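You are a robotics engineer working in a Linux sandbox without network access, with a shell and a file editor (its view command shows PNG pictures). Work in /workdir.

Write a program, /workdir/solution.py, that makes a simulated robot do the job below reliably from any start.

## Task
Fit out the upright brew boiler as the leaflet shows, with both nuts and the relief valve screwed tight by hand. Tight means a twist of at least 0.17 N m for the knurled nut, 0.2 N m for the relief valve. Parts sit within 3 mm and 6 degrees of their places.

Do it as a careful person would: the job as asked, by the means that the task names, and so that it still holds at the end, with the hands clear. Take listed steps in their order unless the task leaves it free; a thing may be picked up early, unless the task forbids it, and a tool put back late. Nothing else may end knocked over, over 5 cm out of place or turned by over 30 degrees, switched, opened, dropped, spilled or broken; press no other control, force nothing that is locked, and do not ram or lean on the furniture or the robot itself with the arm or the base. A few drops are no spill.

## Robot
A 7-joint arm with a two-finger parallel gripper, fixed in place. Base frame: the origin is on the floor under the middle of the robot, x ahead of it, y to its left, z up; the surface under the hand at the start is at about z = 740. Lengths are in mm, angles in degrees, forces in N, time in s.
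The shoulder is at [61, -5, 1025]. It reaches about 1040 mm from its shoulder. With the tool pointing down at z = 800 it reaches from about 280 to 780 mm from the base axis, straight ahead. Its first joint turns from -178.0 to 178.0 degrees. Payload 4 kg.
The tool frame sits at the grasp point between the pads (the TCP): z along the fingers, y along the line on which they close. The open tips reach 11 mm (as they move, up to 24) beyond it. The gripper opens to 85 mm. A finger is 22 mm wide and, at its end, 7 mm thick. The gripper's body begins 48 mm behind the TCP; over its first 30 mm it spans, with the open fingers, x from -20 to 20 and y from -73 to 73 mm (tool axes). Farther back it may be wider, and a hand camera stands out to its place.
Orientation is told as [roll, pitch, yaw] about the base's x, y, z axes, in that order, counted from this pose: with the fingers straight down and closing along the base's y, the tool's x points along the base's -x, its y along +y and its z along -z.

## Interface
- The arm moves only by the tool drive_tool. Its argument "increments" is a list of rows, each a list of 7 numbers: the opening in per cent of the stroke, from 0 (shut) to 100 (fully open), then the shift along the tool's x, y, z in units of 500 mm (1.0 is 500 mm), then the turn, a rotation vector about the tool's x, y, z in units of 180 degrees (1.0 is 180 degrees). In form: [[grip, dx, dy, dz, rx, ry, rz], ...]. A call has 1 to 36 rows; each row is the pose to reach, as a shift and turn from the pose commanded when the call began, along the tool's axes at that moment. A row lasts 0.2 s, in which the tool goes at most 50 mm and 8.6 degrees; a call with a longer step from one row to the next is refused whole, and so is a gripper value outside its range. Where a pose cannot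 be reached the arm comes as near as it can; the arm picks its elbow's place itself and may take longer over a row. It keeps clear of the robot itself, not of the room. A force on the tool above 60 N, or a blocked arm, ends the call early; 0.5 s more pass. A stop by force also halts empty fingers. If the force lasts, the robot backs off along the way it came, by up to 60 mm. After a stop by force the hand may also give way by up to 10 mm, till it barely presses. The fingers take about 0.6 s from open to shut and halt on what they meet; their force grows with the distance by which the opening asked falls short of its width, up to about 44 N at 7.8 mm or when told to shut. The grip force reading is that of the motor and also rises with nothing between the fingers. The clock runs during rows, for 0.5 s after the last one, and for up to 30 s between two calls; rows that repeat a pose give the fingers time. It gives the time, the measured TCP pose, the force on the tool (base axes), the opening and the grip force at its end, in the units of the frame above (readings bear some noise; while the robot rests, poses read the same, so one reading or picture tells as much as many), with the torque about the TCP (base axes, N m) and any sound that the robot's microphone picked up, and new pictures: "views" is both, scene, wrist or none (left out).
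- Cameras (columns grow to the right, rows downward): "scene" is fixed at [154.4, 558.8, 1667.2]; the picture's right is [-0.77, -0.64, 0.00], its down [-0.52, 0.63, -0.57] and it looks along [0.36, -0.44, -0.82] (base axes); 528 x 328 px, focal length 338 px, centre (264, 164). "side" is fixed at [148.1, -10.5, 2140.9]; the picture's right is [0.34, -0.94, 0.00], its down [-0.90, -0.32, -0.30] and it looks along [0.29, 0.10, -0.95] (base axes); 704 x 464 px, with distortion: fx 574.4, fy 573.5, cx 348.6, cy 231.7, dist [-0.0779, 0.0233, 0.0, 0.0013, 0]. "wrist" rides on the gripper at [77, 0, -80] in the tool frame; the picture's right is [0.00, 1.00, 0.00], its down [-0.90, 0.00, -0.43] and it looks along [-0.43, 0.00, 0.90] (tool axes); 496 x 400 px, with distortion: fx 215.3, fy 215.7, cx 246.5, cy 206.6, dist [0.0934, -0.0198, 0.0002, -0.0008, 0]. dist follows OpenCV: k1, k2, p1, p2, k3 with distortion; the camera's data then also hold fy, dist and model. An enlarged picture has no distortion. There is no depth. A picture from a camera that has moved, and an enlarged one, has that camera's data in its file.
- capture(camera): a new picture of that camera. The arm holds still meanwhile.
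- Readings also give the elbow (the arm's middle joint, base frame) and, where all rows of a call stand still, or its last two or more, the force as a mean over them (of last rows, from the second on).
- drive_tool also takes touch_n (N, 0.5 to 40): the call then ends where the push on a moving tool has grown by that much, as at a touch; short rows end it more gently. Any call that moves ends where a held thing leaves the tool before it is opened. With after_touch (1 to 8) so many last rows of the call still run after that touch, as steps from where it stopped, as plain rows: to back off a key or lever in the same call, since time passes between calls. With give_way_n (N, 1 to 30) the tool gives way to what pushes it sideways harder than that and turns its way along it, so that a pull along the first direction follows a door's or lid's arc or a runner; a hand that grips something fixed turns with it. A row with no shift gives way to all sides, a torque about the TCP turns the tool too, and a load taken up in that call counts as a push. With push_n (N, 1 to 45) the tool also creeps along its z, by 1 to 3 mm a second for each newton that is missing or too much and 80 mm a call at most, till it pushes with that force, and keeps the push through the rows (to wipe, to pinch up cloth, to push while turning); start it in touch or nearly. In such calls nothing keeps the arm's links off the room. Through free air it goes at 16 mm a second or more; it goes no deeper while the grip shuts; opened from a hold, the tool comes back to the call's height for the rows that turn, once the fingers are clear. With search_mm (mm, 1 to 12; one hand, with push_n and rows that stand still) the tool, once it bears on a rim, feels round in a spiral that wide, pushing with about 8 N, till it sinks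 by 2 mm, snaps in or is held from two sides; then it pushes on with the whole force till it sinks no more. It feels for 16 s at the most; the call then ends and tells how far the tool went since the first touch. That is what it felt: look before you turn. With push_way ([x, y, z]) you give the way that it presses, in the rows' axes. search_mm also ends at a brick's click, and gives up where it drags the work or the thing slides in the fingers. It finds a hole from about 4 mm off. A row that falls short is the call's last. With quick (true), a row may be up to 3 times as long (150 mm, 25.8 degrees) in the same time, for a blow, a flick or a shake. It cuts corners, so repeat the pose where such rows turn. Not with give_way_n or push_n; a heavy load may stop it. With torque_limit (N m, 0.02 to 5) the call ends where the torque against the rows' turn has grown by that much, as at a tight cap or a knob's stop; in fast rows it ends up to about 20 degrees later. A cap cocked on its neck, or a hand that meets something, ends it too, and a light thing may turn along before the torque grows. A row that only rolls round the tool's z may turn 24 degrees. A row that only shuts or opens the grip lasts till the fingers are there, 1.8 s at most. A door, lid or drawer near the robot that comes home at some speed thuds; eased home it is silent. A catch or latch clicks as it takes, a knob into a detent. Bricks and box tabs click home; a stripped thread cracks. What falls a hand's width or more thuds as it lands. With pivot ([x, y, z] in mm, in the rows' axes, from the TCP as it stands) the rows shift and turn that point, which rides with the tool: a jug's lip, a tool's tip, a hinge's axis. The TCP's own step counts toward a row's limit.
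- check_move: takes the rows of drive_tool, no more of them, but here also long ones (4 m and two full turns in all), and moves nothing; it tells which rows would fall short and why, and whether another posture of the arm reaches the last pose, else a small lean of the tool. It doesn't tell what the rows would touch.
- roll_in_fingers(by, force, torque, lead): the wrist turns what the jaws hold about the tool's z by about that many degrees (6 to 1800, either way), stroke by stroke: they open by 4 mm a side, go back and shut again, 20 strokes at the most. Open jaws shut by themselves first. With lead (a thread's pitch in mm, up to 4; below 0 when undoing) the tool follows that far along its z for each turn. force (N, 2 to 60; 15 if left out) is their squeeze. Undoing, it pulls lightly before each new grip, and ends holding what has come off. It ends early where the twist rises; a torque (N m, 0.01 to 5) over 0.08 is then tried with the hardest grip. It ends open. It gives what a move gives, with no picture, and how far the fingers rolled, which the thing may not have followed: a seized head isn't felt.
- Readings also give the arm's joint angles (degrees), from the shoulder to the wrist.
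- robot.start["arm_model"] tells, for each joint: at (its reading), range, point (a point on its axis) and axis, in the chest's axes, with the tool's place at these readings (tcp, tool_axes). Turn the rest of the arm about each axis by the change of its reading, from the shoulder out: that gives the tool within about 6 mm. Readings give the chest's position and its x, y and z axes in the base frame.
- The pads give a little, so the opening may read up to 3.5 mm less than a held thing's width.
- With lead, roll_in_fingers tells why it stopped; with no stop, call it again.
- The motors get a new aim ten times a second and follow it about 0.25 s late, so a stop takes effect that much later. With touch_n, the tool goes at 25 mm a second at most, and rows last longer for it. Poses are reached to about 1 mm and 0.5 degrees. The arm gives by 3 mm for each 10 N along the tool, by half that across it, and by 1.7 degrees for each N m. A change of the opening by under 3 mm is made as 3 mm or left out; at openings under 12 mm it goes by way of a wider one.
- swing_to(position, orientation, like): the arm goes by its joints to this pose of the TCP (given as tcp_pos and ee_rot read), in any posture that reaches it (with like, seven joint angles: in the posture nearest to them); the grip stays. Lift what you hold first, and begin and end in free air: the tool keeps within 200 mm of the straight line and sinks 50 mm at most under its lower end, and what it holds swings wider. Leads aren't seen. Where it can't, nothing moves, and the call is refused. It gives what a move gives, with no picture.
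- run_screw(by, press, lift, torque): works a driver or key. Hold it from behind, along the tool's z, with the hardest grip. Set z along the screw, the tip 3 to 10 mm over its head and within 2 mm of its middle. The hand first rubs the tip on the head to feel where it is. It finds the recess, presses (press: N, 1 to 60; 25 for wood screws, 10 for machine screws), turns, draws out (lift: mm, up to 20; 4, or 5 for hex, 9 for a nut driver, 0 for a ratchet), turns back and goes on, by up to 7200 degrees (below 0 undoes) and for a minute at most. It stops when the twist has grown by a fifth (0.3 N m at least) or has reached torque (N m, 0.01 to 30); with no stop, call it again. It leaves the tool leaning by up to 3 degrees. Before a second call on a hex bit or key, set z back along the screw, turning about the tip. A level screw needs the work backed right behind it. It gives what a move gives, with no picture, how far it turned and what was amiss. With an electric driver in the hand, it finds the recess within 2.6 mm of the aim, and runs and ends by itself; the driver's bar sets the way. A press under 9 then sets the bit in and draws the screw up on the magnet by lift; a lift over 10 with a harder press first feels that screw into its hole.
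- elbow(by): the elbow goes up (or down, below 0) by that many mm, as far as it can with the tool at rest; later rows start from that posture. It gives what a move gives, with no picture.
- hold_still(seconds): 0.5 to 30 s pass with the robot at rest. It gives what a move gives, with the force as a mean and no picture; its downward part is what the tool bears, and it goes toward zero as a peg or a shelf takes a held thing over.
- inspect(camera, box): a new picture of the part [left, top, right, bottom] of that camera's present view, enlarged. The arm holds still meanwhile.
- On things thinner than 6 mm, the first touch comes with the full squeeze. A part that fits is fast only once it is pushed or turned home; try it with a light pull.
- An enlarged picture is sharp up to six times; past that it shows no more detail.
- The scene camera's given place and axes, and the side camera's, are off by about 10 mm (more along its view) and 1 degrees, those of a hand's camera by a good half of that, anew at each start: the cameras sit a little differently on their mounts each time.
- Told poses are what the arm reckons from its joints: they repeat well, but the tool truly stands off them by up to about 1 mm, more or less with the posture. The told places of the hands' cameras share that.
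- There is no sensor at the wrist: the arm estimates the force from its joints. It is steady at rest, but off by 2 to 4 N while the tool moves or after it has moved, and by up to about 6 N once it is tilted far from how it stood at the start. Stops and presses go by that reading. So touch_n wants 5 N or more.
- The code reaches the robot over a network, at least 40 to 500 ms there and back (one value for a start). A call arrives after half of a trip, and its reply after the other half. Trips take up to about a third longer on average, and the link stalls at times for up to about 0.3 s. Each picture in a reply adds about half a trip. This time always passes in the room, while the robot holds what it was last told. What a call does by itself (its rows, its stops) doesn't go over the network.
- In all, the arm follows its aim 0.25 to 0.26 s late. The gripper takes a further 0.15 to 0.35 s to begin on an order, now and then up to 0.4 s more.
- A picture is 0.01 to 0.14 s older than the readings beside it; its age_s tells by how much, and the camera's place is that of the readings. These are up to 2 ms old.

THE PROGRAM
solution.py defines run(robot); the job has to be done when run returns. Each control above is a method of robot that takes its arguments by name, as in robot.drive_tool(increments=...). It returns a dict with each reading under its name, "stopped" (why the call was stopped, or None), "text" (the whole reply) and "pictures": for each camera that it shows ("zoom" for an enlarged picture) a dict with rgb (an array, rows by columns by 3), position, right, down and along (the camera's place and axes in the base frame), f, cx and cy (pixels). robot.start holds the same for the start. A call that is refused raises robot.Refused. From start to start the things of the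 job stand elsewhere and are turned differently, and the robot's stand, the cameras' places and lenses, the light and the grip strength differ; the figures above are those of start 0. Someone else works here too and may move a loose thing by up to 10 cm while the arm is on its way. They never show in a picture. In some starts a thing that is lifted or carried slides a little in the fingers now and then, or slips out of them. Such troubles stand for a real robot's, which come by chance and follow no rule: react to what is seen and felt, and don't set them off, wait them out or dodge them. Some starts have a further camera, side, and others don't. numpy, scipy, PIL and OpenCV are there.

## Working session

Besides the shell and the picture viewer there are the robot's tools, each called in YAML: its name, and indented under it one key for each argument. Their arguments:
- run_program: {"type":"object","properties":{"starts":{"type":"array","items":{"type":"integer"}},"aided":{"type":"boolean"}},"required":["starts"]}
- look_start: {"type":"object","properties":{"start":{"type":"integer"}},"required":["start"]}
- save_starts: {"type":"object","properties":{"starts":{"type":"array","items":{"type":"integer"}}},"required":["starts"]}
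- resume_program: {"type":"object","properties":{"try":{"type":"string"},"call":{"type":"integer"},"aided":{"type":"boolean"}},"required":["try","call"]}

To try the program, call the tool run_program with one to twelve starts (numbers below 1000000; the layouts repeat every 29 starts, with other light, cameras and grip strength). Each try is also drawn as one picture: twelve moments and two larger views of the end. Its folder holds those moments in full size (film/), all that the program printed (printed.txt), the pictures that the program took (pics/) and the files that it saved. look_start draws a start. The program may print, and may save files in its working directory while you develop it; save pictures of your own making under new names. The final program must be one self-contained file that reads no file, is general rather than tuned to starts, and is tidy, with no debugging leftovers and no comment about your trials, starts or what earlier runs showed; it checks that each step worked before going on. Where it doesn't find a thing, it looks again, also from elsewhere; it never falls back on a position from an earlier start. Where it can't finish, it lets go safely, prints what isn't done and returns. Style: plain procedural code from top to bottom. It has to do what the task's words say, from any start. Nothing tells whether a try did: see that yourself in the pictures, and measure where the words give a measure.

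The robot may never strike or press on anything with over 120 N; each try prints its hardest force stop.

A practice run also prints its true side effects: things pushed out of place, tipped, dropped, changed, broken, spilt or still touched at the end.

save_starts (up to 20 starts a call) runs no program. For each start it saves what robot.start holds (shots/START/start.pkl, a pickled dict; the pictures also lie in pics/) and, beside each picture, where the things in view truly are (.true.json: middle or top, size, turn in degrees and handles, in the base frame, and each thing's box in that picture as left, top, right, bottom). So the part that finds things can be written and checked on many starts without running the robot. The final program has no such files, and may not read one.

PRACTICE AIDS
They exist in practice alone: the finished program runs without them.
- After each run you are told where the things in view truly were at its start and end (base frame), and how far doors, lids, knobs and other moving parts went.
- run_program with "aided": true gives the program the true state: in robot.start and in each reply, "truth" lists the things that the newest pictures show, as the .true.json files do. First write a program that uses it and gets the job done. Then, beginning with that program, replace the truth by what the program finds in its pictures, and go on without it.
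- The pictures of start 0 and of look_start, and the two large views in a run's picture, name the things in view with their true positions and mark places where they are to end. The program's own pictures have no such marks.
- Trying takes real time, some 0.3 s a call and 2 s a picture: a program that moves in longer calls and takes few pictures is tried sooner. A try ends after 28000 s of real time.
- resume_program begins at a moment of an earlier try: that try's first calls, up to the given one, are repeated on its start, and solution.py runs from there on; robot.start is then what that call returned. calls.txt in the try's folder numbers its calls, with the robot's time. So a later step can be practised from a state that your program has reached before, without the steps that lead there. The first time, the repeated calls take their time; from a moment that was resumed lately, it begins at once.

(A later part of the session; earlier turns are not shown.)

```bash
cd /workdir; cat src/1_shapes.py src/2_arm.py
```

```text
"""Fit out the brew boiler: gasket, heating element, two nuts, probe, washer and relief valve.

Everything is found with the hand's camera. Each thing is modelled as a stack of prisms; its colour gives a
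rough pose and its edges an exact one. The same models keep the hand clear of the things on the bench.
Poses are 4 x 4 matrices in the base frame, lengths are in mm and angles in degrees.
"""
from contextlib import suppress
from itertools import product
from types import SimpleNamespace

import cv2
import numpy as np
from numpy.linalg import inv, norm
from scipy.spatial.transform import Rotation

state = SimpleNamespace()


class Trouble(Exception):
    """A step did not go as planned."""


# ---------------------------------------------------------------- poses

def frame(shift=(0, 0, 0), turn=(0, 0, 0)):
    pose = np.eye(4)
    pose[:3, :3], pose[:3, 3] = cv2.Rodrigues(np.radians(turn))[0], shift
    return pose


def up(height):
    return frame((0, 0, height))


def spin(angle):
    return frame(turn=(0, 0, angle))


def lean(angle):
    return frame(turn=(0, angle, 0))


def place(pose, points):
    """Points of a pose's own frame (or of a stack of poses) in the outer frame."""
    return np.asarray(points, float) @ np.swapaxes(pose[..., :3, :3], -1, -2) + (
        pose[:3, 3] if pose.ndim == 2 else pose[:, None, :3, 3])


def nudge(pose, step, about=(0, 0, 0)):
    """The pose shifted by step[:3] and turned by step[3:] about its own point, both along the outer axes."""
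    pivot = place(pose, about)
    return frame(pivot + step[:3], step[3:6]) @ frame(-pivot) @ pose


def turn_of(pose):
    return Rotation.from_matrix(pose[:3, :3]).as_rotvec(degrees=True)


def yaw_of(pose):
    return np.degrees(np.arctan2(pose[1, 0] - pose[0, 1], pose[0, 0] + pose[1, 1]))


def tilt_of(pose):
    return np.degrees(np.arccos(np.clip(pose[2, 2], -1, 1)))


def wrap(angle, period=360):
    return (angle + period / 2) % period - period / 2


DOWN = lean(180)
TABLE = 740.0


# ---------------------------------------------------------------- shapes

def circle(radius, x=0, y=0, corners=32):
    angles = np.arange(corners) * 2 * np.pi / corners
    return np.c_[x + radius * np.cos(angles), y + radius * np.sin(angles)]


def rectangle(x0, x1, y0, y1):
    return np.array([[x0, y0], [x1, y0], [x1, y1], [x0, y1]], float)


def lozenge(middle, end, reach, x=0):
    """The flange's outline: the hull of a large circle and two small ones at y = +-reach."""
    a = np.arcsin((middle - end) / reach)
    flank, tip = np.linspace(-a, a, 5), np.linspace(a, np.pi - a, 9)
    half = np.r_[middle * np.c_[np.cos(flank), np.sin(flank)], end * np.c_[np.cos(tip), np.sin(tip)] + (0, reach)]
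    return np.r_[half, -half] + (x, 0)


def prism(outline, low, high, edges="top foot side", colour=None, bore=0):
    """A convex upright prism. "edges" names those that show in pictures; a "hole" is only its two rims."""
    along = np.roll(outline, -1, 0) - outline
    sides = np.c_[along[:, 1], -along[:, 0], np.zeros(len(along))] / norm(along, axis=1)[:, None]
    middle = np.r_[outline.mean(0), (low + high) / 2]
    return SimpleNamespace(
        outline=outline, low=low, high=high, edges=edges, colour=colour, bore=bore, middle=middle,
        radius=np.hypot(norm(outline - middle[:2], axis=1).max(), (high - low) / 2),
        normals=np.r_[sides, [[0, 0, 1], [0, 0, -1]]], offsets=np.r_[(sides[:, :2] * outline).sum(1), high, -low])


def edge_samples(solid, step):
    """Rows of point, direction, the two faces' normals and whether the edge shows off the silhouette."""
    lines, count = [], len(solid.outline)
    for i, corner in enumerate(solid.outline):
        following, side = solid.outline[(i + 1) % count], solid.normals[i]
        for name, z, cap in (("top", solid.high, solid.normals[-2]), ("foot", solid.low, solid.normals[-1])):
            if solid.edges == "hole" or name in solid.edges:
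                lines.append((np.r_[corner, z], np.r_[following, z], cap, cap if solid.edges == "hole" else side, 1))
        if "side" in solid.edges:
            lines.append((np.r_[corner, solid.low], np.r_[corner, solid.high], side, solid.normals[:count][i - 1],
                          count <= 6))
    rows = []
    for start, end, one, other, crease in lines:
        n = max(1, round(norm(end - start) / step))
        rows += [np.r_[start + (end - start) * (k + 0.5) / n, (end - start) / norm(end - start), one, other, crease]
                 for k in range(n)]
    return rows


def skin_samples(solid, inset=1.0):
    """Points just under a prism's surface: in any picture they fall on the thing."""
    ring = solid.outline[::max(1, len(solid.outline) // 10)] - solid.middle[:2]
    radii = norm(ring, axis=1)[:, None]
    loops = [ring * (1 - inset / radii)] + ([ring / radii * (solid.bore + inset)] if solid.bore else [])
    half = max(0.0, (solid.high - solid.low) / 2 - inset)
    levels = np.linspace(-half, half, 1 + int(np.ceil(half / 10))) if half > 1 else [0]
    return [np.r_[point, z] + solid.middle for loop in loops for point in loop for z in levels]


def shape(solids, step=1.5, marks=(), **facts):
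    """A model made of prisms. "marks" are further (points, colour) that tell it from other things."""
    bodies = [solid for solid in solids if solid.edges != "hole"]
    marks = [(skin_samples(solid), solid.colour) for solid in bodies if solid.colour] + list(marks)
    palette = sorted({colour for _, colour in marks})
    corners = np.array([np.r_[point, z] for solid in bodies for point in solid.outline[::1 + len(solid.outline) // 16]
                        for z in (solid.low, solid.high)])
    middle = (corners.min(0) + corners.max(0)) / 2
    return SimpleNamespace(
        solids=solids, bodies=bodies, corners=corners, middle=middle, radius=norm(corners - middle, axis=1).max(),
        edges=np.array([row for solid in solids for row in edge_samples(solid, step)]), palette=palette,
        skin=np.array([point for points, _ in marks for point in points]).reshape(-1, 3),
        colours=[palette.index(colour) for points, colour in marks for _ in points], **facts)


def raised(outline, height):
    return np.c_[outline, np.full(len(outline), height)]


# The boiler's frame is on the bench under its middle, with x toward the valve's nipple.
PORT_X, STUD_Y, NIPPLE_X = -22.1, 36.0, 40.9
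FLANGE_TOP, BOSS_TOP = 126.0, 127.0
BOILER = shape([
    prism(rectangle(-84.5, 84.5, -69.5, 69.5), 0, 3.5, "top"),
    prism(circle(65.07, corners=48), 3.5, 117.7, "top"),
    prism(circle(63), 110, 120, ""),
    prism(lozenge(26.72, 12.75, 35.2, PORT_X), 120, FLANGE_TOP, "top"),
    prism(circle(20.17, PORT_X), 120, FLANGE_TOP, "hole"),
    prism(circle(2.8, PORT_X, STUD_Y, 16), FLANGE_TOP, 151.6, "top side"),
    prism(circle(2.8, PORT_X, -STUD_Y, 16), FLANGE_TOP, 151.6, "top side"),
    prism(circle(13.6, NIPPLE_X, corners=6), 120, BOSS_TOP, "top", "brass"),
    prism(circle(5.15, NIPPLE_X, corners=24), BOSS_TOP, 141, "top", "brass")], 2.0,
    marks=[(raised(circle(60, corners=16), 118), "steel"), (raised(rectangle(-78, 78, -63, 63), 3), "steel"),
           (raised(circle(73, corners=16), 118), "bench"), (raised(rectangle(-92, 92, -62, 62), 0), "bench"),
           (raised(rectangle(-77, 77, -77, 77), 0), "bench")])

# A part's frame is at the middle of its lowest face when fitted. It looks the same after a turn of "period", and
# upside down if "reversible". It may rest at any of its "tilts".
GASKET = shape([
    prism(lozenge(27, 12.4, 36), 0.4, 2.5, "top foot", "green", bore=19.5),
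    prism(circle(18.7), 0.4, 2.5, "hole"),
    prism(circle(3.4, 0, STUD_Y, 16), 0.4, 2.5, "hole"),
    prism(circle(3.4, 0, -STUD_Y, 16), 0.4, 2.5, "hole")],
    colour="green", anchor=(0, 0, 1), period=180, reversible=True, tilts=(0, 20))
ELEMENT = shape([
    prism(circle(15, corners=20), 0, 70, "", "copper"),
    prism(circle(12, corners=12), 70, 86, ""),
    prism(lozenge(26.9, 12.5, 35.9), 86.2, 94.8, "top foot", "brass"),
    prism(circle(4.4, corners=16), 94.7, 94.8, "hole"),
    prism(circle(4.3, 0, STUD_Y, 16), 86.2, 94.8, "hole"),
    prism(circle(4.3, 0, -STUD_Y, 16), 86.2, 94.8, "hole"),
    prism(circle(4.5, 18, 0, 16), 94.8, 100.5),
    prism(circle(4.5, -18, 0, 16), 94.8, 100.5),
    prism(rectangle(17.5, 18.5, -3, 3), 100.5, 108, ""),
    prism(rectangle(-18.5, -17.5, -3, 3), 100.5, 108, "")], 2.0,
    colour="brass", anchor=(0, 0, 91), period=180, reversible=False, tilts=(0, 60, 83, 105, 165))
NUT = shape([
    prism(circle(12), 0, 12, colour="brass"),
    prism(circle(3.45, corners=16), 0, 12, "hole")], 1.0,
    colour="brass", anchor=(0, 0, 6), period=0, reversible=True, tilts=(0, 30, 90, 60))
PROBE = shape([
    prism(circle(2.8, corners=12), 0, 44, "side"),
    prism(circle(7.9, corners=6), 44, 50, "top foot side", "brass"),
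    prism(circle(6.93, corners=16), 50, 69.6, "top side", "blue")], 1.0,
    colour="blue", anchor=(0, 0, 60), period=60, reversible=False, tilts=(0, 60, 89))
WASHER = shape([
    prism(circle(12), 0.5, 1.7, "top foot", "copper", bore=7),
    prism(circle(6.9), 0.5, 1.7, "hole")], 1.0,
    colour="copper", anchor=(0, 0, 1), period=0, reversible=True, tilts=(0, 25))
VALVE = shape([
    prism(circle(14.5, corners=6), 0, 19.8, colour="brass"),
    prism(circle(11.5), 19.8, 43.9, "top side", "brass"),
    prism(circle(8.6, corners=24), 43.9, 49.7, "top side", "red")], 1.0,
    colour="brass", anchor=(0, 0, 21), period=60, reversible=False, tilts=(0, 75, 93, 110, 180))

PARTS = {"gasket": GASKET, "heating element": ELEMENT, "first nut": NUT, "second nut": NUT, "thermostat probe": PROBE,
         "copper washer": WASHER, "relief valve": VALVE}

# A kitting board carries either a tube and the probe's holder, or the ribs for the gasket and the washer.
SLAB = [prism(rectangle(-85, 85, -95, 95), 3, 7.3, "top foot"), prism(rectangle(-85, 85, -95, 95), 0, 8, "")]
HOLDERS = [prism(circle(23, 35, 29.5), 8, 100, "top side"), prism(circle(19, 35, 29.5), 8, 100, "hole"),
           prism(circle(9, -50, 44.5, 16), 8, 56, "side")]
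RIBS = [prism(rectangle(*sides), 8, 16, "top")
        for sides in ((-49, -41, -2, 89), (-59, -31, 18, 24), (-59, -31, 63, 69), (20, 60, 33, 47))]
BOARD = shape(SLAB, 5.0)
BOARD_KINDS = [(shape(SLAB + extras, 5.0), shape(extras, 2.0)) for extras in (HOLDERS, RIBS)]

# The leaflet's own frame lies in its face: x along its lower edge, y up the slope.
LEAFLET = shape([prism(rectangle(-210, 210, 0, 323), -3, 0, "top")], 12.0)
LEAFLET_SLOPE = frame(turn=(55, 0, 0))


def flipped(model, pose):
    """A part's pose, turned upside down in its place."""
    return pose @ frame(model.middle) @ DOWN @ frame(-model.middle)


def distance(things, points, radii=0.0, limit=40.0):
    """The least clearance of balls from the things, given as (shape, pose); at most "limit"."""
    radii = np.broadcast_to(radii, len(points))
    least = limit
    for model, pose in things:
        local = place(inv(pose), points)
        for solid in model.bodies:
            near = norm(local - solid.middle, axis=1) - radii < solid.radius + least
            if near.any():
                outside = local[near] @ solid.normals.T - solid.offsets
                side, cap = outside[:, :-2].max(1), outside[:, -2:].max(1)
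                gaps = np.where((side > 0) & (cap > 0), np.hypot(side, cap), np.maximum(side, cap))
                least = min(least, (gaps - radii[near]).min())
    return least


def hidden(things, points, eye):
    """Which points the things hide from an eye."""
    covered = np.zeros(len(points), bool)
    for model, pose in things:
        local, local_eye = place(inv(pose), points), place(inv(pose), eye)
        ways = (local - local_eye) / norm(local - local_eye, axis=1)[:, None]
        for solid in model.bodies:
            toward = solid.middle - local_eye
            near = ~covered & (toward @ toward - (ways @ toward) ** 2 < solid.radius ** 2)
            if near.any():
                room = solid.offsets[:, None] - 0.2 - solid.normals @ local[near].T
                rate = solid.normals @ (local_eye - local[near]).T
                where = room / np.where(abs(rate) < 1e-9, 1e-9, rate)
                covered[near] = np.where(rate <= -1e-9, where, 0).max(0) < np.where(rate > -1e-9, where, 1).min(0)
    return covered


# ---------------------------------------------------------------- the hand and the arm

SHOULDER = np.array([60.0, 0.0, 1025.0])
UPPER_ARM, FOREARM, HAND = 420.8, 314.4, 309.5
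NEAREST, FARTHEST = 258.0, 725.0
STROKE, PAD = 85.0, 6.7
COLUMN = shape([prism(circle(110), -SHOULDER[2], 60)], 200), frame(SHOULDER)


def tip_reach(gap):
    """How far the finger tips reach beyond the TCP at an opening."""
    return float(np.interp(gap, (0, 14.5, 25.1, 38.3, 55.1, 68.3, 85.1), (24.1, 24.2, 23.8, 22.6, 20, 16.9, 11)))


def pad_points(gap):
    tip = tip_reach(gap)
    return np.array([(x, side * y, tip - back) for side in (-1, 1) for y in (gap / 2, gap / 2 + PAD)
                     for x in np.linspace(-11, 11, 7) for back in (0, 3, 7, 12, 18, 25, 32, 38)])


def hand_balls(gap):
    """Centres and radii of balls that cover the hand, its camera and the wrist, in the tool's frame."""
    tip, half = tip_reach(gap), gap / 2
    balls = [(*point, 0) for point in pad_points(gap)]
    for side in (-1, 1):
        balls += [(x, side * (half + out), tip - back, radius) for x in (-4, 4)
                  for out, back, radius in ((8.5, 13, 4.5), (9.5, 20, 5.5), (11, 28, 7), (13, 37, 9))]
        balls += [(x, side * y, z, 13) for x in (-8, 8) for y, z in (
            (half + 18, tip - 50), (half / 2 + 34, tip / 2 - 52), (half / 3 + 46, -68), (half / 2 + 16, -50), (15, -62),
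            (38, -70), (45, -88))]
    balls += [(0, 0, -95, 40), (0, 0, -125, 42), (87, 0, -98, 30), (55, 0, -115, 22)]
    balls += [(-46, y, z, 14) for y in (-14, 0, 14) for z in (-91, -112)]
    balls += [(58, y, -170, 28) for y in (-28, 0, 28)] + [(0, 0, z, 49) for z in range(-160, -320, -30)]
    balls = np.array(balls, float)
    return balls[:, :3], balls[:, 3]


def fingers(gap):
    """The fingers as a thing that hides parts from the camera."""
    tip, half = tip_reach(gap), gap / 2
    return SimpleNamespace(bodies=[
        prism(rectangle(-x, x, *sorted((side * (half - 0.6), side * (half + out)))), -90, tip - back)
        for side in (-1, 1) for x, out, back in ((12, 8, 0), (10, 16, 8), (16, 45, 34))]
        + [prism(rectangle(-22, 22, -50, 50), -90, -46)])


def pads(gap):
    """The pads' faces toward the camera, as a model in the tool's frame."""
    end, across = tip_reach(gap) - 2.9, gap / 2 + np.array([1.45, 6.65])
    return shape([prism(rectangle(10.99, 11, *sorted(side * across)), end - 33.9, end) for side in (-1, 1)], 0.3)


def forearm_frame(wrist):
    """With the elbow up: the elbow's place and axes there, z toward the wrist and y level."""
    reach = norm(wrist - SHOULDER)
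    climb = np.degrees(np.arcsin((wrist - SHOULDER)[2] / reach))
    drop = np.degrees(np.arccos(np.clip((FOREARM ** 2 + reach ** 2 - UPPER_ARM ** 2) / (2 * FOREARM * reach), -1, 1)))
    return frame(wrist, (0, 0, heading(wrist))) @ lean(90 - climb + drop) @ up(-FOREARM)


def posture(pose):
    """The arm at a tool pose: reach, elbow, wrist and the last three joint angles."""
    wrist = pose[:3, 3] - HAND * pose[:3, 2]
    forearm = forearm_frame(wrist)
    local = forearm[:3, :3].T @ pose[:3, :3]
    swivel, bend, roll = np.degrees([np.arctan2(local[1, 2], local[0, 2]), np.arccos(np.clip(local[2, 2], -1, 1)),
                                     np.arctan2(local[2, 1], local[2, 0])])
    return SimpleNamespace(reach=norm(wrist - SHOULDER), elbow=forearm[:3, 3], wrist=wrist, swivel=swivel, bend=bend,
                           roll=roll)


def pose_at(wrist, swivel, bend, roll):
    return forearm_frame(wrist) @ up(FOREARM) @ spin(swivel) @ lean(bend) @ spin(180 - roll) @ up(HAND)


def strain(pose):
    """How near the arm is to its limits at a tool pose: 0 at ease, infinite where it should not go."""
    arm = posture(pose)
    shares = np.array([(arm.reach - 690) / (FARTHEST - 690), (300 - arm.reach) / (300 - NEAREST),
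                       (abs(arm.swivel) - 70) / 45, (30 - arm.bend) / 21, (arm.bend - 98) / 14,
                       (abs(arm.roll) - 130) / 32])
    return np.inf if shares.max() > 1.001 else (np.maximum(shares, 0) ** 2).sum()


def surroundings(*without):
    """The things on the bench as (shape, pose), but for those named."""
    return [thing for name, thing in state.things.items() if name not in without]


def clearance(pose, gap, things, limit=40.0):
    """How far the hand and the forearm are from the bench and the things at a tool pose."""
    centres, radii = hand_balls(gap)
    arm = posture(pose)
    points = np.r_[place(pose, centres), np.linspace(arm.wrist, arm.elbow, 7)]
    radii = np.r_[radii, np.full(7, 52.0)]
    return distance(things, points, radii, min(limit, (points[:, 2] - radii).min() - TABLE))


def load_clearance(pose, things):
    """The same for the held part."""
    if not state.held:
        return np.inf
    model, grasp = state.held
    points = place(pose @ grasp, np.r_[model.corners, model.skin, model.edges[::8, :3]])
    return distance(things, points, 0, points[:, 2].min() - TABLE)


def tool():
    """The measured tool pose."""
    pose = frame(state.reading["tcp_pos"])
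    pose[:3, :3] = Rotation.from_euler("xyz", state.reading["ee_rot"], degrees=True).as_matrix()
    return pose @ DOWN


def drive(poses, opening=None, **limits):
    """Go through tool poses, a row each. True if a limit that was asked for ended the move."""
    state.opening = state.opening if opening is None else float(np.clip(opening, 0, STROKE))
    for first in range(0, len(poses), 36):
        steps = [inv(tool()) @ pose for pose in poses[first:first + 36]]
        rows = [[100 * state.opening / STROKE, *(step[:3, 3] / 500).tolist(), *(turn_of(step) / 180).tolist()]
                for step in steps]
        try:
            state.reading = state.robot.drive_tool(increments=rows, **limits)
        except state.robot.Refused as refusal:
            raise Trouble(f"a move was refused: {refusal}") from None
        stopped = state.reading["stopped"]
        if state.held and state.reading["finger_gap"] < max(state.width - 2.4, (state.width + state.opening) / 2):
            state.held = None
            raise Trouble("the part left the fingers")
        if stopped and limits and "asked" in stopped:
            return True
        if stopped or "out of reach" in state.reading["text"]:
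            raise Trouble(stopped or "a pose was out of reach")
    return False


def grip(opening):
    drive([tool()], opening)


def between(start, goal, step, turn=7.5):
    """Poses on the straight way from one to the other."""
    change = inv(start) @ goal
    count = max(1, int(np.ceil(max(norm(change[:3, 3]) / step, norm(turn_of(change)) / turn))))
    return [start @ frame(change[:3, 3] * k / count, turn_of(change) * k / count) for k in range(1, count + 1)]


def glide(goal, step=20.0, **limits):
    return drive(between(tool(), goal, step), **limits)


def settle(goal):
    """Come to rest at a pose, as near as the arm can."""
    for _ in range(3):
        if norm(tool()[:3, 3] - goal[:3, 3]) < 0.8 and norm(turn_of(inv(tool()) @ goal)) < 0.7:
            break
        drive(between(tool(), goal, 15) + [goal])


def heading(point):
    """The direction from the shoulder to a point."""
    return np.degrees(np.arctan2(point[1] - SHOULDER[1], point[0] - SHOULDER[0]))


def pointing_down(pose, point):
    """An upright attitude of the hand, turned as nearly like a pose as is easy over a point."""
    outward = heading(point) + 180
    return spin(outward + np.clip(wrap(yaw_of(pose @ DOWN) - outward), -100, 100)) @ DOWN


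def within_reach(pose):
    """The pose, moved level toward or away from the robot as far as the arm needs."""
    wrist = pose[:3, 3] - HAND * pose[:3, 2] - SHOULDER
    level = norm(wrist[:2])
    bounds = np.sqrt(np.maximum(np.array([NEAREST, FARTHEST]) ** 2 - wrist[2] ** 2, 1))
    return frame(np.r_[wrist[:2] * (np.clip(level, *bounds) / level - 1), 0]) @ pose


def eased(pose):
    """The pose, brought within reach and with the wrist bent no further than it may be."""
    arm = posture(within_reach(pose))
    return pose_at(arm.wrist, arm.swivel, min(arm.bend, 112.1), arm.roll)


def leaned_to_reach(pose, pivot, most):
    """The pose, leaned about a point toward the robot by the few degrees that the arm may need."""
    axis = place(spin(heading(pivot)), (0, -1, 0))
    for angle in np.arange(0, most + 0.1, 0.25):
        leaned = frame(pivot, angle * axis) @ frame(-pivot) @ pose
        if norm(leaned[:3, 3] - HAND * leaned[:3, 2] - SHOULDER) <= FARTHEST:
            break
    return leaned


def carry_over(start, goal):
    """Poses from start to goal on which the wrist goes round the shoulder and its joints turn evenly."""
    first, last = [(heading(arm.wrist), norm((arm.wrist - SHOULDER)[:2]), (arm.wrist - SHOULDER)[2],
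                    arm.swivel, arm.bend, arm.roll) for arm in (posture(start), posture(goal))]

    def poses(count):
        return [within_reach(pose_at(SHOULDER + place(spin(way), (out, 0, height)), *joints))
                for way, out, height, *joints in np.linspace(first, last, count + 1)]

    coarse = poses(12)
    steps = [inv(one) @ other for one, other in zip(coarse, coarse[1:])]
    rows = 12 * max(max(norm(step[:3, 3]) / 38, norm(turn_of(step)) / 7.4) for step in steps)
    return poses(int(rows) + 1)[1:]


def followable(path):
    """Whether the wrist's joints stay in range along a path, without a flip."""
    angles = np.array([(arm.swivel, arm.bend, arm.roll) for arm in map(posture, path)])
    limits = np.maximum((140, 114, 168), abs(angles[0]) + 3)
    return (abs(angles) <= limits).all() and abs(np.diff(angles, axis=0)).max() < 35


def rise(height):
    drive([within_reach(pose) for pose in between(tool(), up(height) @ tool(), 12)])


def draw_back(length):
    drive([within_reach(pose) for pose in between(tool(), tool() @ up(-length), 15)])


def route(goal, margin, end_margin):
    """The lowest way to a tool pose (back, up, across, down, in) that stays clear of everything, or None.

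    Toward its ends the margin shrinks, to what room there is and at least to "end_margin".
    """
    start, things, gap = tool(), [*surroundings(), COLUMN], state.reading["finger_gap"]

    def room(pose):
        return min(clearance(pose, gap, things, margin), load_clearance(pose, things))

    ends = [(pose[:3, 3], min(room(pose) - 2, end_margin)) for pose in (start, goal)]
    heights = [0, *np.arange(min(start[2, 3], goal[2, 3]) + 30, 1130, 30)]
    for ahead, back, height in product((0, 70), (0, 40, 80, 20), heights):
        out, into = start @ up(-back), goal @ up(-ahead)
        tops = [eased(up(max(0, height - pose[2, 3])) @ pose) for pose in (out, into)]
        path = (between(start, out, 30) + between(out, tops[0], 30) + carry_over(*tops)
                + between(tops[1], into, 30) + between(into, goal, 30))
        path = [within_reach(pose) for pose in path[:-1]] + [goal]
        path = [pose for pose, last in zip(path, [start] + path) if not np.allclose(pose, last, atol=1e-3)] or [goal]
        if followable([start] + path) and all(
                room(pose) >= min([margin] + [least + margin * norm(pose[:3, 3] - end) / 110 for end, least in ends])
                for last, row in zip([start] + path, path) for pose in between(last, row, 20, 8.5)):
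            return [pose for last, row in zip([start] + path, path) for pose in between(last, row, 45, 8.2)]
    return None


def lift_elbow():
    """Bring the elbow back up if it has sunk to a side, as it does when the hand turns."""
    pose = tool()
    if norm(state.reading["elbow"] - posture(pose).elbow) > 90:
        with suppress(state.robot.Refused):
            state.reading = state.robot.elbow(by=300)
        drive(between(tool(), pose, 15) + [pose] * 4)


def travel(goal):
    """Take the hand to a pose on a clear way, with the elbow up."""
    lift_elbow()
    path = route(goal, 22, 22) or route(goal, 10, 10) or route(goal, 10, 2)
    if path is None:
        raise Trouble("no clear way for the hand")
    drive(path + [goal])
    lift_elbow()


def unwind():
    """Swing high over the bench into the posture, elbow up, that all planning assumes."""
    for (x, y), yaw in product(((450, 100), (420, -60), (400, 250), (500, 0)), (-90, -50, -130, 90, 180)):
        goal = frame((x, y, 1080), (0, 0, yaw)) @ DOWN
        arm = posture(goal)
        like = [heading((x, y)), 20, 0, 80, 0, arm.bend, arm.roll]
        try:
            state.reading = state.robot.swing_to(position=[x, y, 1080], orientation=[0, 0, yaw],
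                                                 like=[float(angle) for angle in like])
        except state.robot.Refused:
            continue
        joints = state.reading["joint angles"]
        if joints[1] > 0 and abs(joints[2]) < 60 and abs(joints[4]) < 60:
            return
```

```bash
cd /workdir; cat src/5_handling.py
```

```text
# ---------------------------------------------------------------- the job, part by part

def hold(height, width, depths, leans, turns=None, squeeze=STROKE, corner=0):
    """Where the pads take a part: how high, across what width, how far the tips pass, at what leans and turns.

    Tips that do not pass it pinch a flat part off what it lies on; "corner" shifts it to their lower corner.
    """
    return SimpleNamespace(height=height, width=width, depths=depths, leans=leans, turns=turns or ALL_ROUND,
                           squeeze=squeeze, corner=corner)


def task(holds, seat, heights, turning=(), parent="boiler", thread=None, drags=None):
    """How a part goes in.

    Its seat is given in its parent's frame. Of the three heights over that seat, it is lowered from the first,
    it is safely on or in below the second, and the fingers need room down to the third.
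    "holds" put it in, those under "turning" only stand it up or lay it down better.
    A screwed part has a "thread". "drags" names a part that may come along when this one is drawn out again.
    """
    entry, caught, slack = heights
    return SimpleNamespace(holds=holds, seat=seat, entry=entry, caught=caught, slack=slack, turning=turning,
                           parent=parent, thread=thread, drags=drags)


ATTEMPTS = 8
WEAK_GRIP = 30
ASIDES = ((0, 0), (0, 0), (1.3, 0), (-1.3, 0), (0, 1.3), (0, -1.3), (3, 0), (-3, 0), (4.7, 0), (-4.7, 0))
SMALL_LEANS = (0, 6, -6, 12, -12, 18, -18)
ACROSS = {90: 0, 270: 0, 70: 0.8, 110: 0.8, 250: 0.8, 290: 0.8}
ALL_ROUND = dict.fromkeys(range(0, 360, 15), 0)
PINCH_LEANS = (20, -20, 15, -15)
GASKET_HOLDS = [hold(1.4, 54, (3.4, 2), SMALL_LEANS, ACROSS, 3), hold(1.4, 54, (0,), (0,), ACROSS, 3),
                hold(1.4, 54, (0,), PINCH_LEANS, ACROSS, 3, corner=10)]
WASHER_HOLDS = [hold(1.1, 24, (3.1, 2), SMALL_LEANS, squeeze=3), hold(1.1, 24, (0,), PINCH_LEANS, squeeze=3, corner=10)]
NUT_HOLDS = [hold(6, 24, (4, 2), SMALL_LEANS + (28, -28))]
NUT_TURNING = [hold(6, 24, (4, 8), (45, -45)), hold(6, 24, (2,), (135, -135, 125, -125), corner=6),
               hold(6, 24, (3,), (65, -65, 90, -90, 115, -115, 155, -155, 180))]
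ELEMENT_TURNING = [hold(height, 32.5, (11, 7), (-50, -62, -75, -90, -105, 75, 90, 105)) for height in (52, 40)]
PROBE_HOLDS = [hold(60, 13.8, (8, 4), SMALL_LEANS + (-45,)), hold(60, 13.8, (3.5,), (35, 45, 55, -55), corner=7),
               hold(62, 13.8, (4, 2), (-68, -76, -90))]
PROBE_TURNING = [hold(60, 13.8, (4, 2), (75, 90, 105, -105)), hold(29, 5.6, (4, 2), (90, -90, 70, -70, 110, -110))]
VALVE_TURNING = [hold(35, 23, (8, 5, 3.5), (-45, -60, -75, -90, -105, 60, 75, 90, 105))]

# Where a screwed part is turned: the height of the tips over its seat and its width, on its round and its hexagon.
NUT_THREAD = SimpleNamespace(torque=0.17, round=(5, 24), hexagon=None)
VALVE_THREAD = SimpleNamespace(torque=0.2, round=(36, 23), hexagon=(12, 29))

STEPS = {
    "gasket": task(GASKET_HOLDS, (PORT_X, 0, FLANGE_TOP), (33, 16, 4.5)),
    "heating element": task([hold(90.5, 54, (7, 4, 1), SMALL_LEANS, ACROSS)], (PORT_X, 0, 43.2), (92, 7, 5),
                            ELEMENT_TURNING, drags="gasket"),
    "first nut": task(NUT_HOLDS, (PORT_X, STUD_Y, 138), (20, 10, 9), NUT_TURNING, thread=NUT_THREAD),
    "second nut": task(NUT_HOLDS, (PORT_X, -STUD_Y, 138), (20, 10, 9), NUT_TURNING, thread=NUT_THREAD),
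    "thermostat probe": task(PROBE_HOLDS, (0, 0, 50.5), (50, 6, 3), PROBE_TURNING, "heating element"),
    "copper washer": task(WASHER_HOLDS, (NIPPLE_X, 0, 127.7), (20, 10, 4.5)),
    "relief valve": task([hold(35, 23, (10, 7), SMALL_LEANS)], (NIPPLE_X, 0, 129), (18, 9.5, 9), VALVE_TURNING,
                         thread=VALVE_THREAD)}


def seats(name):
    """The poses in which a part is fitted."""
    seat = state.things[STEPS[name].parent][1] @ frame(STEPS[name].seat)
    return [seat @ spin(turn) for turn in range(0, 360, 180 if PARTS[name].period == 180 else 15)]


def at_seat(name, pose, seat):
    """Whether a part at a pose sits within the leaflet's measures of a seat."""
    anchor, change = PARTS[name].anchor, inv(seat) @ pose
    return (norm(place(change, anchor) - anchor) < 2.5 and tilt_of(change) < 5
            and (PARTS[name].period != 180 or abs(wrap(yaw_of(change), 180)) < 5))


def note_fitted(name, seat):
    state.fitted[name] = inv(state.things["boiler"][1]) @ seat
    state.things[name] = PARTS[name], seat


# ---------------------------------------------------------------- choosing a grasp

def cheapest(options, extra):
    """Of (cost, option) pairs, the option that costs least with its extra cost, and that sum."""
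    best, least = None, np.inf
    for cost, option in sorted(options, key=lambda entry: entry[0]):
        if cost >= least:
            break
        total = cost + extra(option)
        if total < least:
            best, least = option, total
    return best, least


def crowding(goal, gaps, things):
    """What it costs to bring the hand to a pose along its fingers: 0 with room to spare, infinite without any."""
    tips = min(clearance(goal, gap, things, 2) for gap in gaps)
    if tips < 0.2:
        return np.inf
    sides = min(clearance(goal @ up(-back), max(gaps), things, 7) for back in (6, 20, 45))
    return np.inf if sides < 1.5 else 3 * max(0, 1.4 - tips) + 0.4 * (7 - sides)


def best_target(name, grasp, width, targets, entry, slack):
    """Which of the targets suits a part in a given grasp best (its index), and at what cost."""
    options = []
    for k, target in enumerate(targets):
        goal = up(slack) @ target @ inv(grasp)
        cost = strain(goal)
        if np.isfinite(cost):
            hover = up(entry - slack) @ goal
            cost += strain(leaned_to_reach(hover, goal[:3, 3], 6) if entry > 40 else hover)
            options.append((cost + norm(goal[:3, 3] - state.reading["tcp_pos"]) / 1000, k))
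    return cheapest(options, lambda k: crowding(up(slack) @ targets[k] @ inv(grasp), (width + 7,), surroundings(name)))


def parking_spots(name):
    """Bare spots of the bench that are easy to reach and have room for a part."""
    room = cv2.distanceTransform(np.pad(state.bare, 1).astype(np.uint8), cv2.DIST_L2, 3)[1:-1, 1:-1] * CELL
    for other, where in surroundings(name):
        if other.radius < 80:
            room = np.minimum(room, norm(GROUND - place(where, other.middle), axis=-1) - other.radius)
    merit = (np.minimum(room, 100) - 0.1 * abs(norm(GROUND[..., :2] - SHOULDER[:2], axis=-1) - 480)
             - 1000 * (room < PARTS[name].radius + 12))
    spots = []
    while len(spots) < 7 and merit.max() > -500:
        spots.append(GROUND.reshape(-1, 3)[merit.argmax()])
        merit = merit - 1000 * (norm(GROUND - spots[-1], axis=-1) < 90)
    return spots


def parking_slack(name):
    """From how high a part may be let down onto the bench: a flat one cannot fall over."""
    return 7 if PARTS[name].reversible else 1


def parked(model, spots, before=np.eye(4), after=np.eye(4)):
    """Poses of a part on spots of the bench, with a free turn about z between two fixed ones."""
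    targets = []
    for spot, turn in product(spots, range(0, 360, 30)):
        turned = spin(heading(spot)) @ before @ spin(turn) @ frame(turn=turn_of(after))
        middle, lowest = place(turned, model.middle), place(turned, model.corners)[:, 2].min()
        targets.append(frame((*(spot - middle)[:2], TABLE - lowest)) @ turned)
    return targets


def best_grasp(name, pose, things, parking=None):
    """The best way to take a part from among the things, to fit it or else to park it in one of some poses.

    A kind of grasp that has been used on the part before costs more, so that a new attempt tries another.
    """
    job, options = STEPS[name], []
    if parking is None:
        holds, aim = job.holds, (seats(name), job.entry, job.slack)
    else:
        holds, aim = [*job.holds, *job.turning], (parking, 25, parking_slack(name))
    for where in holds:
        for turn, tilt, depth in product(where.turns, where.leans, where.depths):
            goal = pose @ up(where.height) @ spin(turn) @ DOWN @ lean(tilt)
            goal = goal @ frame((np.sign(goal[2, 0]) * where.corner, 0, depth - tip_reach(where.width)))
            slant, kind = tilt_of(goal @ DOWN), (name, where.height, tilt)
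            if slant < 60:
                cost = (strain(goal) + strain(within_reach(up(35) @ goal)) + abs(tilt) / 25 + slant / 60
                        + (where.depths.index(depth) / 2 if depth else 4) + where.turns[turn]
                        + norm(turn_of(inv(tool()) @ goal)) / 300 + 0.6 * state.tried.count(kind))
                for spare in (12, 7) if depth else (7,):
                    options.append((cost + (spare < 12), SimpleNamespace(
                        goal=goal, hold=where, spare=spare, flat=not depth, kind=kind, parking=parking)))

    def extra(plan):
        width = plan.hold.width
        if clearance(plan.goal, width + 2, [(PARTS[name], pose)], 1) < 0.1:
            return np.inf
        cost = crowding(plan.goal, (width, width + plan.spare), things)
        if np.isinf(cost):
            return cost
        return cost + best_target(name, inv(plan.goal) @ pose, width, *aim)[1]

    return cheapest(options, extra)[0]


def plan_grasp(name):
    """A grasp in which a part can be fitted, else stood up, else laid down better, else taken into the open.

    The probe cannot stand. Where there is no room otherwise, the fingers may brush other loose parts aside.
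    """
    (model, pose), spots = state.things[name], parking_spots(name)
    upright = None if model is PROBE else parked(model, spots)
    for brushed in ([name], set(PARTS) - set(state.fitted)):
        things = surroundings(*brushed)
        plan = best_grasp(name, pose, things) or (upright and best_grasp(name, pose, things, upright))
        if not plan and STEPS[name].turning:
            beds = [parked(model, [spot], spin(way) @ lean(model.tilts[2]))
                    for spot, way in product(spots[:4], (0, 90, 270))]
            better = [lying for bed in beds if best_grasp(name, bed[0], things, upright) for lying in bed]
            plan = best_grasp(name, pose, things, better)
        plan = plan or best_grasp(name, pose, things, parked(model, spots, after=pose))
        if plan:
            return plan
    return None


def plan_shove(name):
    """Where the closed fingers start, and how they go, to push a part toward open ground without a fall."""
    (model, pose), things, options = state.things[name], surroundings(*set(PARTS) - set(state.fitted)), []
    points = place(pose, np.r_[model.corners, model.skin])
    foot = np.r_[place(pose, model.anchor)[:2], points[:, 2].min()]
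    heights = [height for height in (0.5, 5, 9.5) if height < max(np.ptp(points[:, 2]) - 2, 1)]
    slants = [(0, 0), *product((20, 40), range(0, 360, 45))]
    for way in range(0, 360, 20):
        shift = place(spin(way), (50, 0, 0))
        swept = np.concatenate([points + share * shift + (0, 0, 1) for share in (0.3, 0.6, 1)])
        if distance(things, swept) > -1 and on_bench(foot + shift, -30):
            fall = distance(things, [foot + shift], 0, foot[2] - TABLE)
            room = distance(things, [foot + shift + (0, 0, 6)], 0, 100)
            for yaw, (slant, side), height in product((0, 90, 180, 270), slants, heights):
                hand = spin(side) @ lean(slant) @ spin(way + yaw - side) @ DOWN
                tips = place(hand, pad_points(0))
                over = frame(foot + (0, 0, height) - tips[tips[:, 2] < tips[:, 2].min() + 0.1].mean(0)) @ hand
                cost = (fall / 5 - room / 20 + slant / 20 + abs(height - 5) / 10 + strain(over)
                        + 2 * state.tried.count((name, way // 60)))
                options.append((cost, SimpleNamespace(goal=over, shift=shift, flat=height < 1, kind=(name, way // 60))))

    def extra(plan):
        while distance([(model, pose)], place(plan.goal, pad_points(0))) < 3:
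            plan.goal = frame(-plan.shift / 20) @ plan.goal
        way = [frame(share * plan.shift) @ plan.goal for share in np.linspace(0, 1, 8)]
        if min(clearance(pose, 0, things, 1) for pose in way) < 0.2:
            return np.inf
        return crowding(plan.goal, (0,), [*things, (model, pose)]) + strain(way[0]) + strain(way[-1])

    return cheapest(options, extra)[0]


# ---------------------------------------------------------------- taking a part

def look_at_part(name):
    """Measure a part's pose from close by, with the hand turned as it is likely to take it.

    A part that looks the same on both sides keeps the side up that it is known to have.
    """
    (model, pose), plan = state.things[name], plan_grasp(name)
    middle = place(pose, model.middle)
    pictures = two_pictures(middle, model.radius, plan.goal if plan else spin(heading(middle) + 180) @ DOWN)
    explain(pictures, surroundings(name), [(model, pose)])
    seen, sure = locate(model, [place(pose, model.anchor)], pictures, surroundings(name), pose)
    if sure < 0.3:
        raise Trouble(f"the {name} is no longer where it was")
    state.things[name] = model, flipped(model, seen) if model.reversible and seen[:3, 2] @ pose[:3, 2] < 0 else seen


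def reach_for(name, plan):
    """Bring the fingers down beside a part. For one that lies flat, the tips feel for what it lies on."""
    travel(within_reach(plan.goal @ up(-PARTS[name].radius / 2 - 20)))
    settle(plan.goal @ up(-18))
    for _ in range(2):
        if not glide(plan.goal @ up(7 * plan.flat), 2 if plan.flat else 4, touch_n=8):
            return
        if norm((tool() - plan.goal)[:3, 3]) < 3.5:
            glide(up(-1 if plan.flat else 0.5) @ tool())
            return
    raise Trouble(f"the fingers met something on the way to the {name}")


def shove(name, plan):
    """Push a part out of a corner in which it cannot be grasped. It has to be found anew after that."""
    state.tried.append(plan.kind)
    state.misses = 0
    grip(0)
    reach_for(name, plan)
    start = up(max(0, (plan.goal - tool())[2, 3] - 1.5)) @ tool()
    drive([start] * 2 + between(start, frame(plan.shift) @ start, 4), touch_n=12)
    del state.things[name]
    draw_back(40 + PARTS[name].radius)


def pick(name, plan):
    """Close the fingers on a part and lift it clear."""
    model, pose = state.things[name]
    width = plan.hold.width
    state.tried += [plan.kind] * (1 + 3 * state.misses)
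    state.misses += 1
    grip(width + plan.spare)
    reach_for(name, plan)
    grasp = inv(tool()) @ pose
    grip(width - plan.hold.squeeze)
    if abs(state.reading["finger_gap"] - width + 0.2) > 2:
        raise Trouble(f"the fingers did not close on the {name}")
    state.held, state.load, state.width = (model, grasp), name, state.reading["finger_gap"]
    state.parking, state.misses = plan.parking, 0
    del state.things[name]
    rise(55 if model is PROBE else 35)


def look_at_held():
    """Measure how the held part sits in the fingers, where it may have slid or turned. False if it is not seen."""
    model, grasp = state.held
    anchor = place(tool() @ grasp, model.anchor)
    picture = snap_at(anchor, min(model.radius, 50) + 14)
    picture.hand, hand, trials = picture.hand[:1], picture.tool, []
    views, between_pads = views_of(model, anchor, [sort_colours(picture)]), (0, 0, tip_reach(state.width) - 6)
    changes = [*product((0, 3, 5, 7, 10), (0, 9, -9, 20, -20), [0]), *product((0, 3, 6), [0], (5, -5, 10, -10))]
    for slide, swing, twist in changes:
        step = np.r_[0, 0, -slide, swing * hand[:3, 1]]
        guess = nudge(hand @ grasp, step, place(inv(grasp), between_pads)) @ spin(twist)
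        pose, support = fit(model, guess, views, (1, 1, 0.7, 0.3, 0.3, 1), round(2 + 1.2 * zoom_at(picture, anchor)))
        trials.append((pose, 0.3 + 0.7 * support, 0.08 * (slide != 0) + 0.08 * (swing != 0) + 0.04 * (twist != 0)))
    poses, edges, doubts = map(np.array, zip(*trials))
    for strict in (1, 0.4):
        scores = cover(model, poses, views, True, strict) * edges - doubts
        if scores.max() > 0.2:
            state.held = model, inv(hand) @ poses[scores.argmax()]
            return True
    return False


def let_go(spare):
    """Open the fingers, and draw them back from the part."""
    (model, grasp), state.held = state.held, None
    state.things[state.load] = model, tool() @ grasp
    grip(state.width + 8)
    if spare > 8:
        grip(state.width + spare)
    draw_back(22 + spare)


def park(poses=None):
    """Set the held part down on the bench: in one of some poses (or upright) if that can be done, else anyhow."""
    look_at_held()
    name = state.load
    model, spots = PARTS[name], parking_spots(name)
    for targets, slack in ((poses or parked(model, spots), parking_slack(name)),
                           (parked(model, spots, after=tool() @ state.held[1]), 4),
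                           (parked(model, spots, after=DOWN @ state.held[1]), 7)):
        k, _ = best_target(name, state.held[1], state.width, targets, 25, slack)
        if k is not None:
            break
    else:
        raise Trouble(f"there is no place to set the {name} down")
    travel(up(20) @ targets[k] @ inv(state.held[1]))
    look_at_held()
    goal = targets[k] @ inv(state.held[1])
    settle(up(8) @ goal)
    if not glide(up(-12) @ goal, 2, touch_n=6) or tool()[2, 3] > goal[2, 3] + slack + 4:
        raise Trouble(f"the {name} did not come to stand")
    let_go(24)


def take(name):
    """Get a part into the fingers in a way in which it can be fitted, unless it sits in its place already."""
    for _ in range(6):
        if state.held and state.load == name and state.parking is None:
            return
        if state.held:
            park(state.parking)
        if name not in state.things:
            survey(name)
        look_at_part(name)
        for seat in seats(name):
            if at_seat(name, state.things[name][1], seat):
                note_fitted(name, seat)
                return
        grasp = plan_grasp(name)
        push = plan_shove(name) if grasp is None or state.misses > 2 else None
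        if push:
            shove(name, push)
        elif grasp:
            pick(name, grasp)
        else:
            raise Trouble(f"the {name} cannot be got at")
    raise Trouble(f"the {name} could not be taken the right way")


# ---------------------------------------------------------------- fitting a part

def look_at_boiler(name, turned):
    """Measure the boiler, and the part that the named one goes into, from straight above. Return the pictures.

    The hand is turned as it will be at the seat, unless the camera would then look past the boiler.
    """
    top = place(state.things["boiler"][1], (0, 0, FLANGE_TOP))
    goal = turned.copy() if (turned @ state.camera)[2, 2] < -0.71 else pointing_down(turned, top)
    goal[:3, 3] = top + (0, 0, 215) - goal[:3, :3] @ state.camera[:3, 3]
    while min(clearance(goal, state.opening, surroundings()), load_clearance(goal, surroundings())) < 24:
        goal = up(10) @ goal
    travel(within_reach(goal))
    pictures = [sort_colours(snap_at(top, 78))]
    if not track_boiler(pictures, 10):
        raise Trouble("the boiler is no longer where it was")
    parent = STEPS[name].parent
    if parent != "boiler":
        pose, _ = fit(*state.things[parent], pictures, (2, 2, 0.01, 0.01, 0.01, 2), 5, surroundings(parent, "boiler"))
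        state.things[parent] = PARTS[parent], pose
    return pictures


def check(name, pictures=None):
    """See that a part sits in its place, by its edges and its colours."""
    model, seat = state.things[name]
    pictures = pictures or two_pictures(place(seat, model.anchor), min(model.radius, 50),
                                        pointing_down(tool(), seat[:3, 3]))
    pose, support = fit(model, seat, pictures, (3, 3, 3, 3, 3, 6), 12, surroundings(name))
    looks = [look_up(picture, np.any([picture.masks[colour] for colour in model.palette], axis=0),
                     place(pose, model.skin)) for picture in pictures]
    coloured = np.concatenate([values[shown] for values, shown in looks] + [[0]]).mean()
    if support < 0.48 or coloured < 0.5 or not at_seat(name, pose, seat):
        if not STEPS[name].thread:
            del state.fitted[name]
        raise Trouble(f"the {name} is not seen in its place")


def put_in(name):
    """Lower the held part until it bears on its seat, and let it go there. If it catches, look and try again.

    A nut bears on the start of its thread. If it slides past that, it is upside down and has to be turned over.
    """
    job = STEPS[name]
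    for aside in ASIDES:
        k, _ = best_target(name, state.held[1], state.width, seats(name), job.entry, job.slack)
        if k is None:
            break
        pictures = look_at_boiler(name, seats(name)[k] @ inv(state.held[1]))
        if job.drags and name in state.caught:
            check(job.drags, pictures)
        if not look_at_held():
            break
        seated = seats(name)[k] @ inv(state.held[1])
        seated = frame(place(spin(yaw_of(seated @ DOWN)), (*aside, 0))) @ seated
        heights = np.linspace(job.entry, -7, min(37, round(job.entry / 2.4) + 4))
        way = [leaned_to_reach(up(height) @ seated, seated[:3, 3], 6) for height in heights]
        travel(way[0])
        settle(way[0])
        height = (tool() - seated)[2, 3] if drive(way[1:], touch_n=6) else np.inf
        upside_down = PARTS[name] is NUT and height < 2.5
        if height < job.caught and not upside_down:
            let_go(8)
            note_fitted(name, seats(name)[k])
            return
        state.caught.add(name)
        drive([pose for pose in way[::-3] if pose[2, 3] > tool()[2, 3]] + [way[0]])
        if upside_down:
            state.held, state.parking = (NUT, flipped(NUT, state.held[1])), []
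            raise Trouble(f"the {name} is upside down")
    state.parking = []
    raise Trouble(f"the {name} would not go in")


def screw(torque):
    """Roll what is between the fingers clockwise, for a minute or up to a torque, and turn the open hand back.

    Return how far the fingers rolled, and whether the torque was reached.
    """
    start, joint = tool(), state.reading["joint angles"][6]
    try:
        reply = state.reading = state.robot.roll_in_fingers(by=1080, force=15, torque=torque, lead=1)
    except state.robot.Refused as refusal:
        raise Trouble(f"the turn was refused: {refusal}") from None
    wound = joint - reply["joint angles"][6]
    wound += wrap(yaw_of(inv(start) @ tool()) - wound)
    drive([tool() @ spin(-angle) for angle in np.linspace(0, wound, 2 + int(abs(wound) / 20))[1:]], reply["finger_gap"])
    if reply["stopped"] and "asked" not in reply["stopped"]:
        raise Trouble(reply["stopped"])
    return reply["fingers rolled"], bool(reply["stopped"])


def turning_pose(name, height, width):
    """The tool's pose for turning a screwed part, with the tips at a height over its seat."""
    tips = seats(name)[0][:3, 3] + (0, 0, height)
    pose = frame(tips, (0, 0, heading(tips) + 270)) @ DOWN @ up(-tip_reach(width))
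    return leaned_to_reach(pose, tips + (0, 0, 4), 10)


def nip(name, height, width):
    """Give a tight part a last turn with the hardest grip, in which the fingers slip. Return that grip's force."""
    grip(width + 9)
    settle(turning_pose(name, height, width))
    grip(0)
    force = state.reading["gripper_force"]
    drive([tool() @ spin(angle) for angle in range(8, 65, 8)])
    grip(width + 9)
    return force


def tighten(name):
    """Screw a part down until, taken afresh, it stands more than the torque that it needs and hardly turns.

    The margin over that torque shrinks from one go to the next, for the fingers may slip before it.
    The hand eases off at such a stop, so nips follow: on a hexagon too, if there is one and the grip is weak.
    """
    thread = STEPS[name].thread
    start, width = turning_pose(name, *thread.round), thread.round[1]
    grip(width + 9)
    travel(within_reach(start @ up(-25)))
    for margin in (0.06, 0.06, 0.06, 0.035, 0.035, 0.02, 0.01):
        settle(start)
        grip(width - 3)
        if abs(state.reading["finger_gap"] - width) > 2:
            del state.fitted[name]
            raise Trouble(f"the {name} is not on its thread")
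        rolled, tight = screw(thread.torque + margin)
        if tight and rolled < 90:
            break
    else:
        raise Trouble(f"the {name} does not get tight")
    weak = nip(name, *thread.round) < WEAK_GRIP
    nip(name, *(thread.hexagon if weak and thread.hexagon else thread.round))
    settle(start)
    draw_back(30)


# ---------------------------------------------------------------- the whole job

def recover():
    """Get the hand clear after a mishap, and the arm back into its usual posture."""
    with suppress(Trouble):
        if not state.held:
            grip(state.reading["finger_gap"] + 10)
        rise(100 if state.held else 60)
    joints = state.reading["joint angles"]
    if abs(joints[2]) > 90 or joints[5] < 0 or abs(joints[6] - np.clip(posture(tool()).roll, -120, 120)) > 50:
        with suppress(Trouble):
            rise(max(0, 1000 - tool()[2, 3]))
        unwind()


def install(name):
    """Do one step of the leaflet, or what is left of it, and see that it is done."""
    if name not in state.fitted:
        take(name)
    if state.held:
        put_in(name)
    if STEPS[name].thread:
        tighten(name)
    check(name)


def next_step(undone, mishaps):
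    """The first step that is left to do, or None. A part that is on but not right does not hold up the others."""
    for name in undone:
        if mishaps.count(name) < ATTEMPTS:
            return name
        if name not in state.fitted:
            break
    return None


def leave():
    """Set down what the hand still holds, and get it clear of everything."""
    for _ in range(3):
        try:
            recover()
            if state.held:
                park()
            return
        except Trouble as trouble:
            print(f"Trouble in clearing the hand: {trouble}.")
    with suppress(Trouble):
        if state.held:
            glide(up(TABLE - tool()[2, 3]) @ tool(), 4, touch_n=8)
            let_go(24)


def run(robot):
    """Follow the leaflet step by step, looking at everything anew after each mishap."""
    vars(state).update(robot=robot, reading=robot.start, calibrated=False, cast=None, opening=STROKE, held=None,
                       load=None, width=0, parking=None, things={}, fitted={}, tried=[], misses=0, caught=set())
    unwind()
    note_camera()
    undone, mishaps, went_well = list(STEPS), [], True
    while name := next_step(undone, mishaps):
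        try:
            if not went_well:
                recover()
                survey(name, mishaps.count(name) // 3)
            install(name)
            undone.remove(name)
            went_well = True
        except (Trouble, robot.Refused, ValueError, cv2.error) as trouble:
            print(f"Trouble with the {name}: {trouble}.")
            undone = [other for other in STEPS if other in undone or other not in state.fitted]
            mishaps.append(name)
            went_well = False
    leave()
    print(f"Not done: {', '.join(undone)}." if undone else "The boiler is fitted out.")
```

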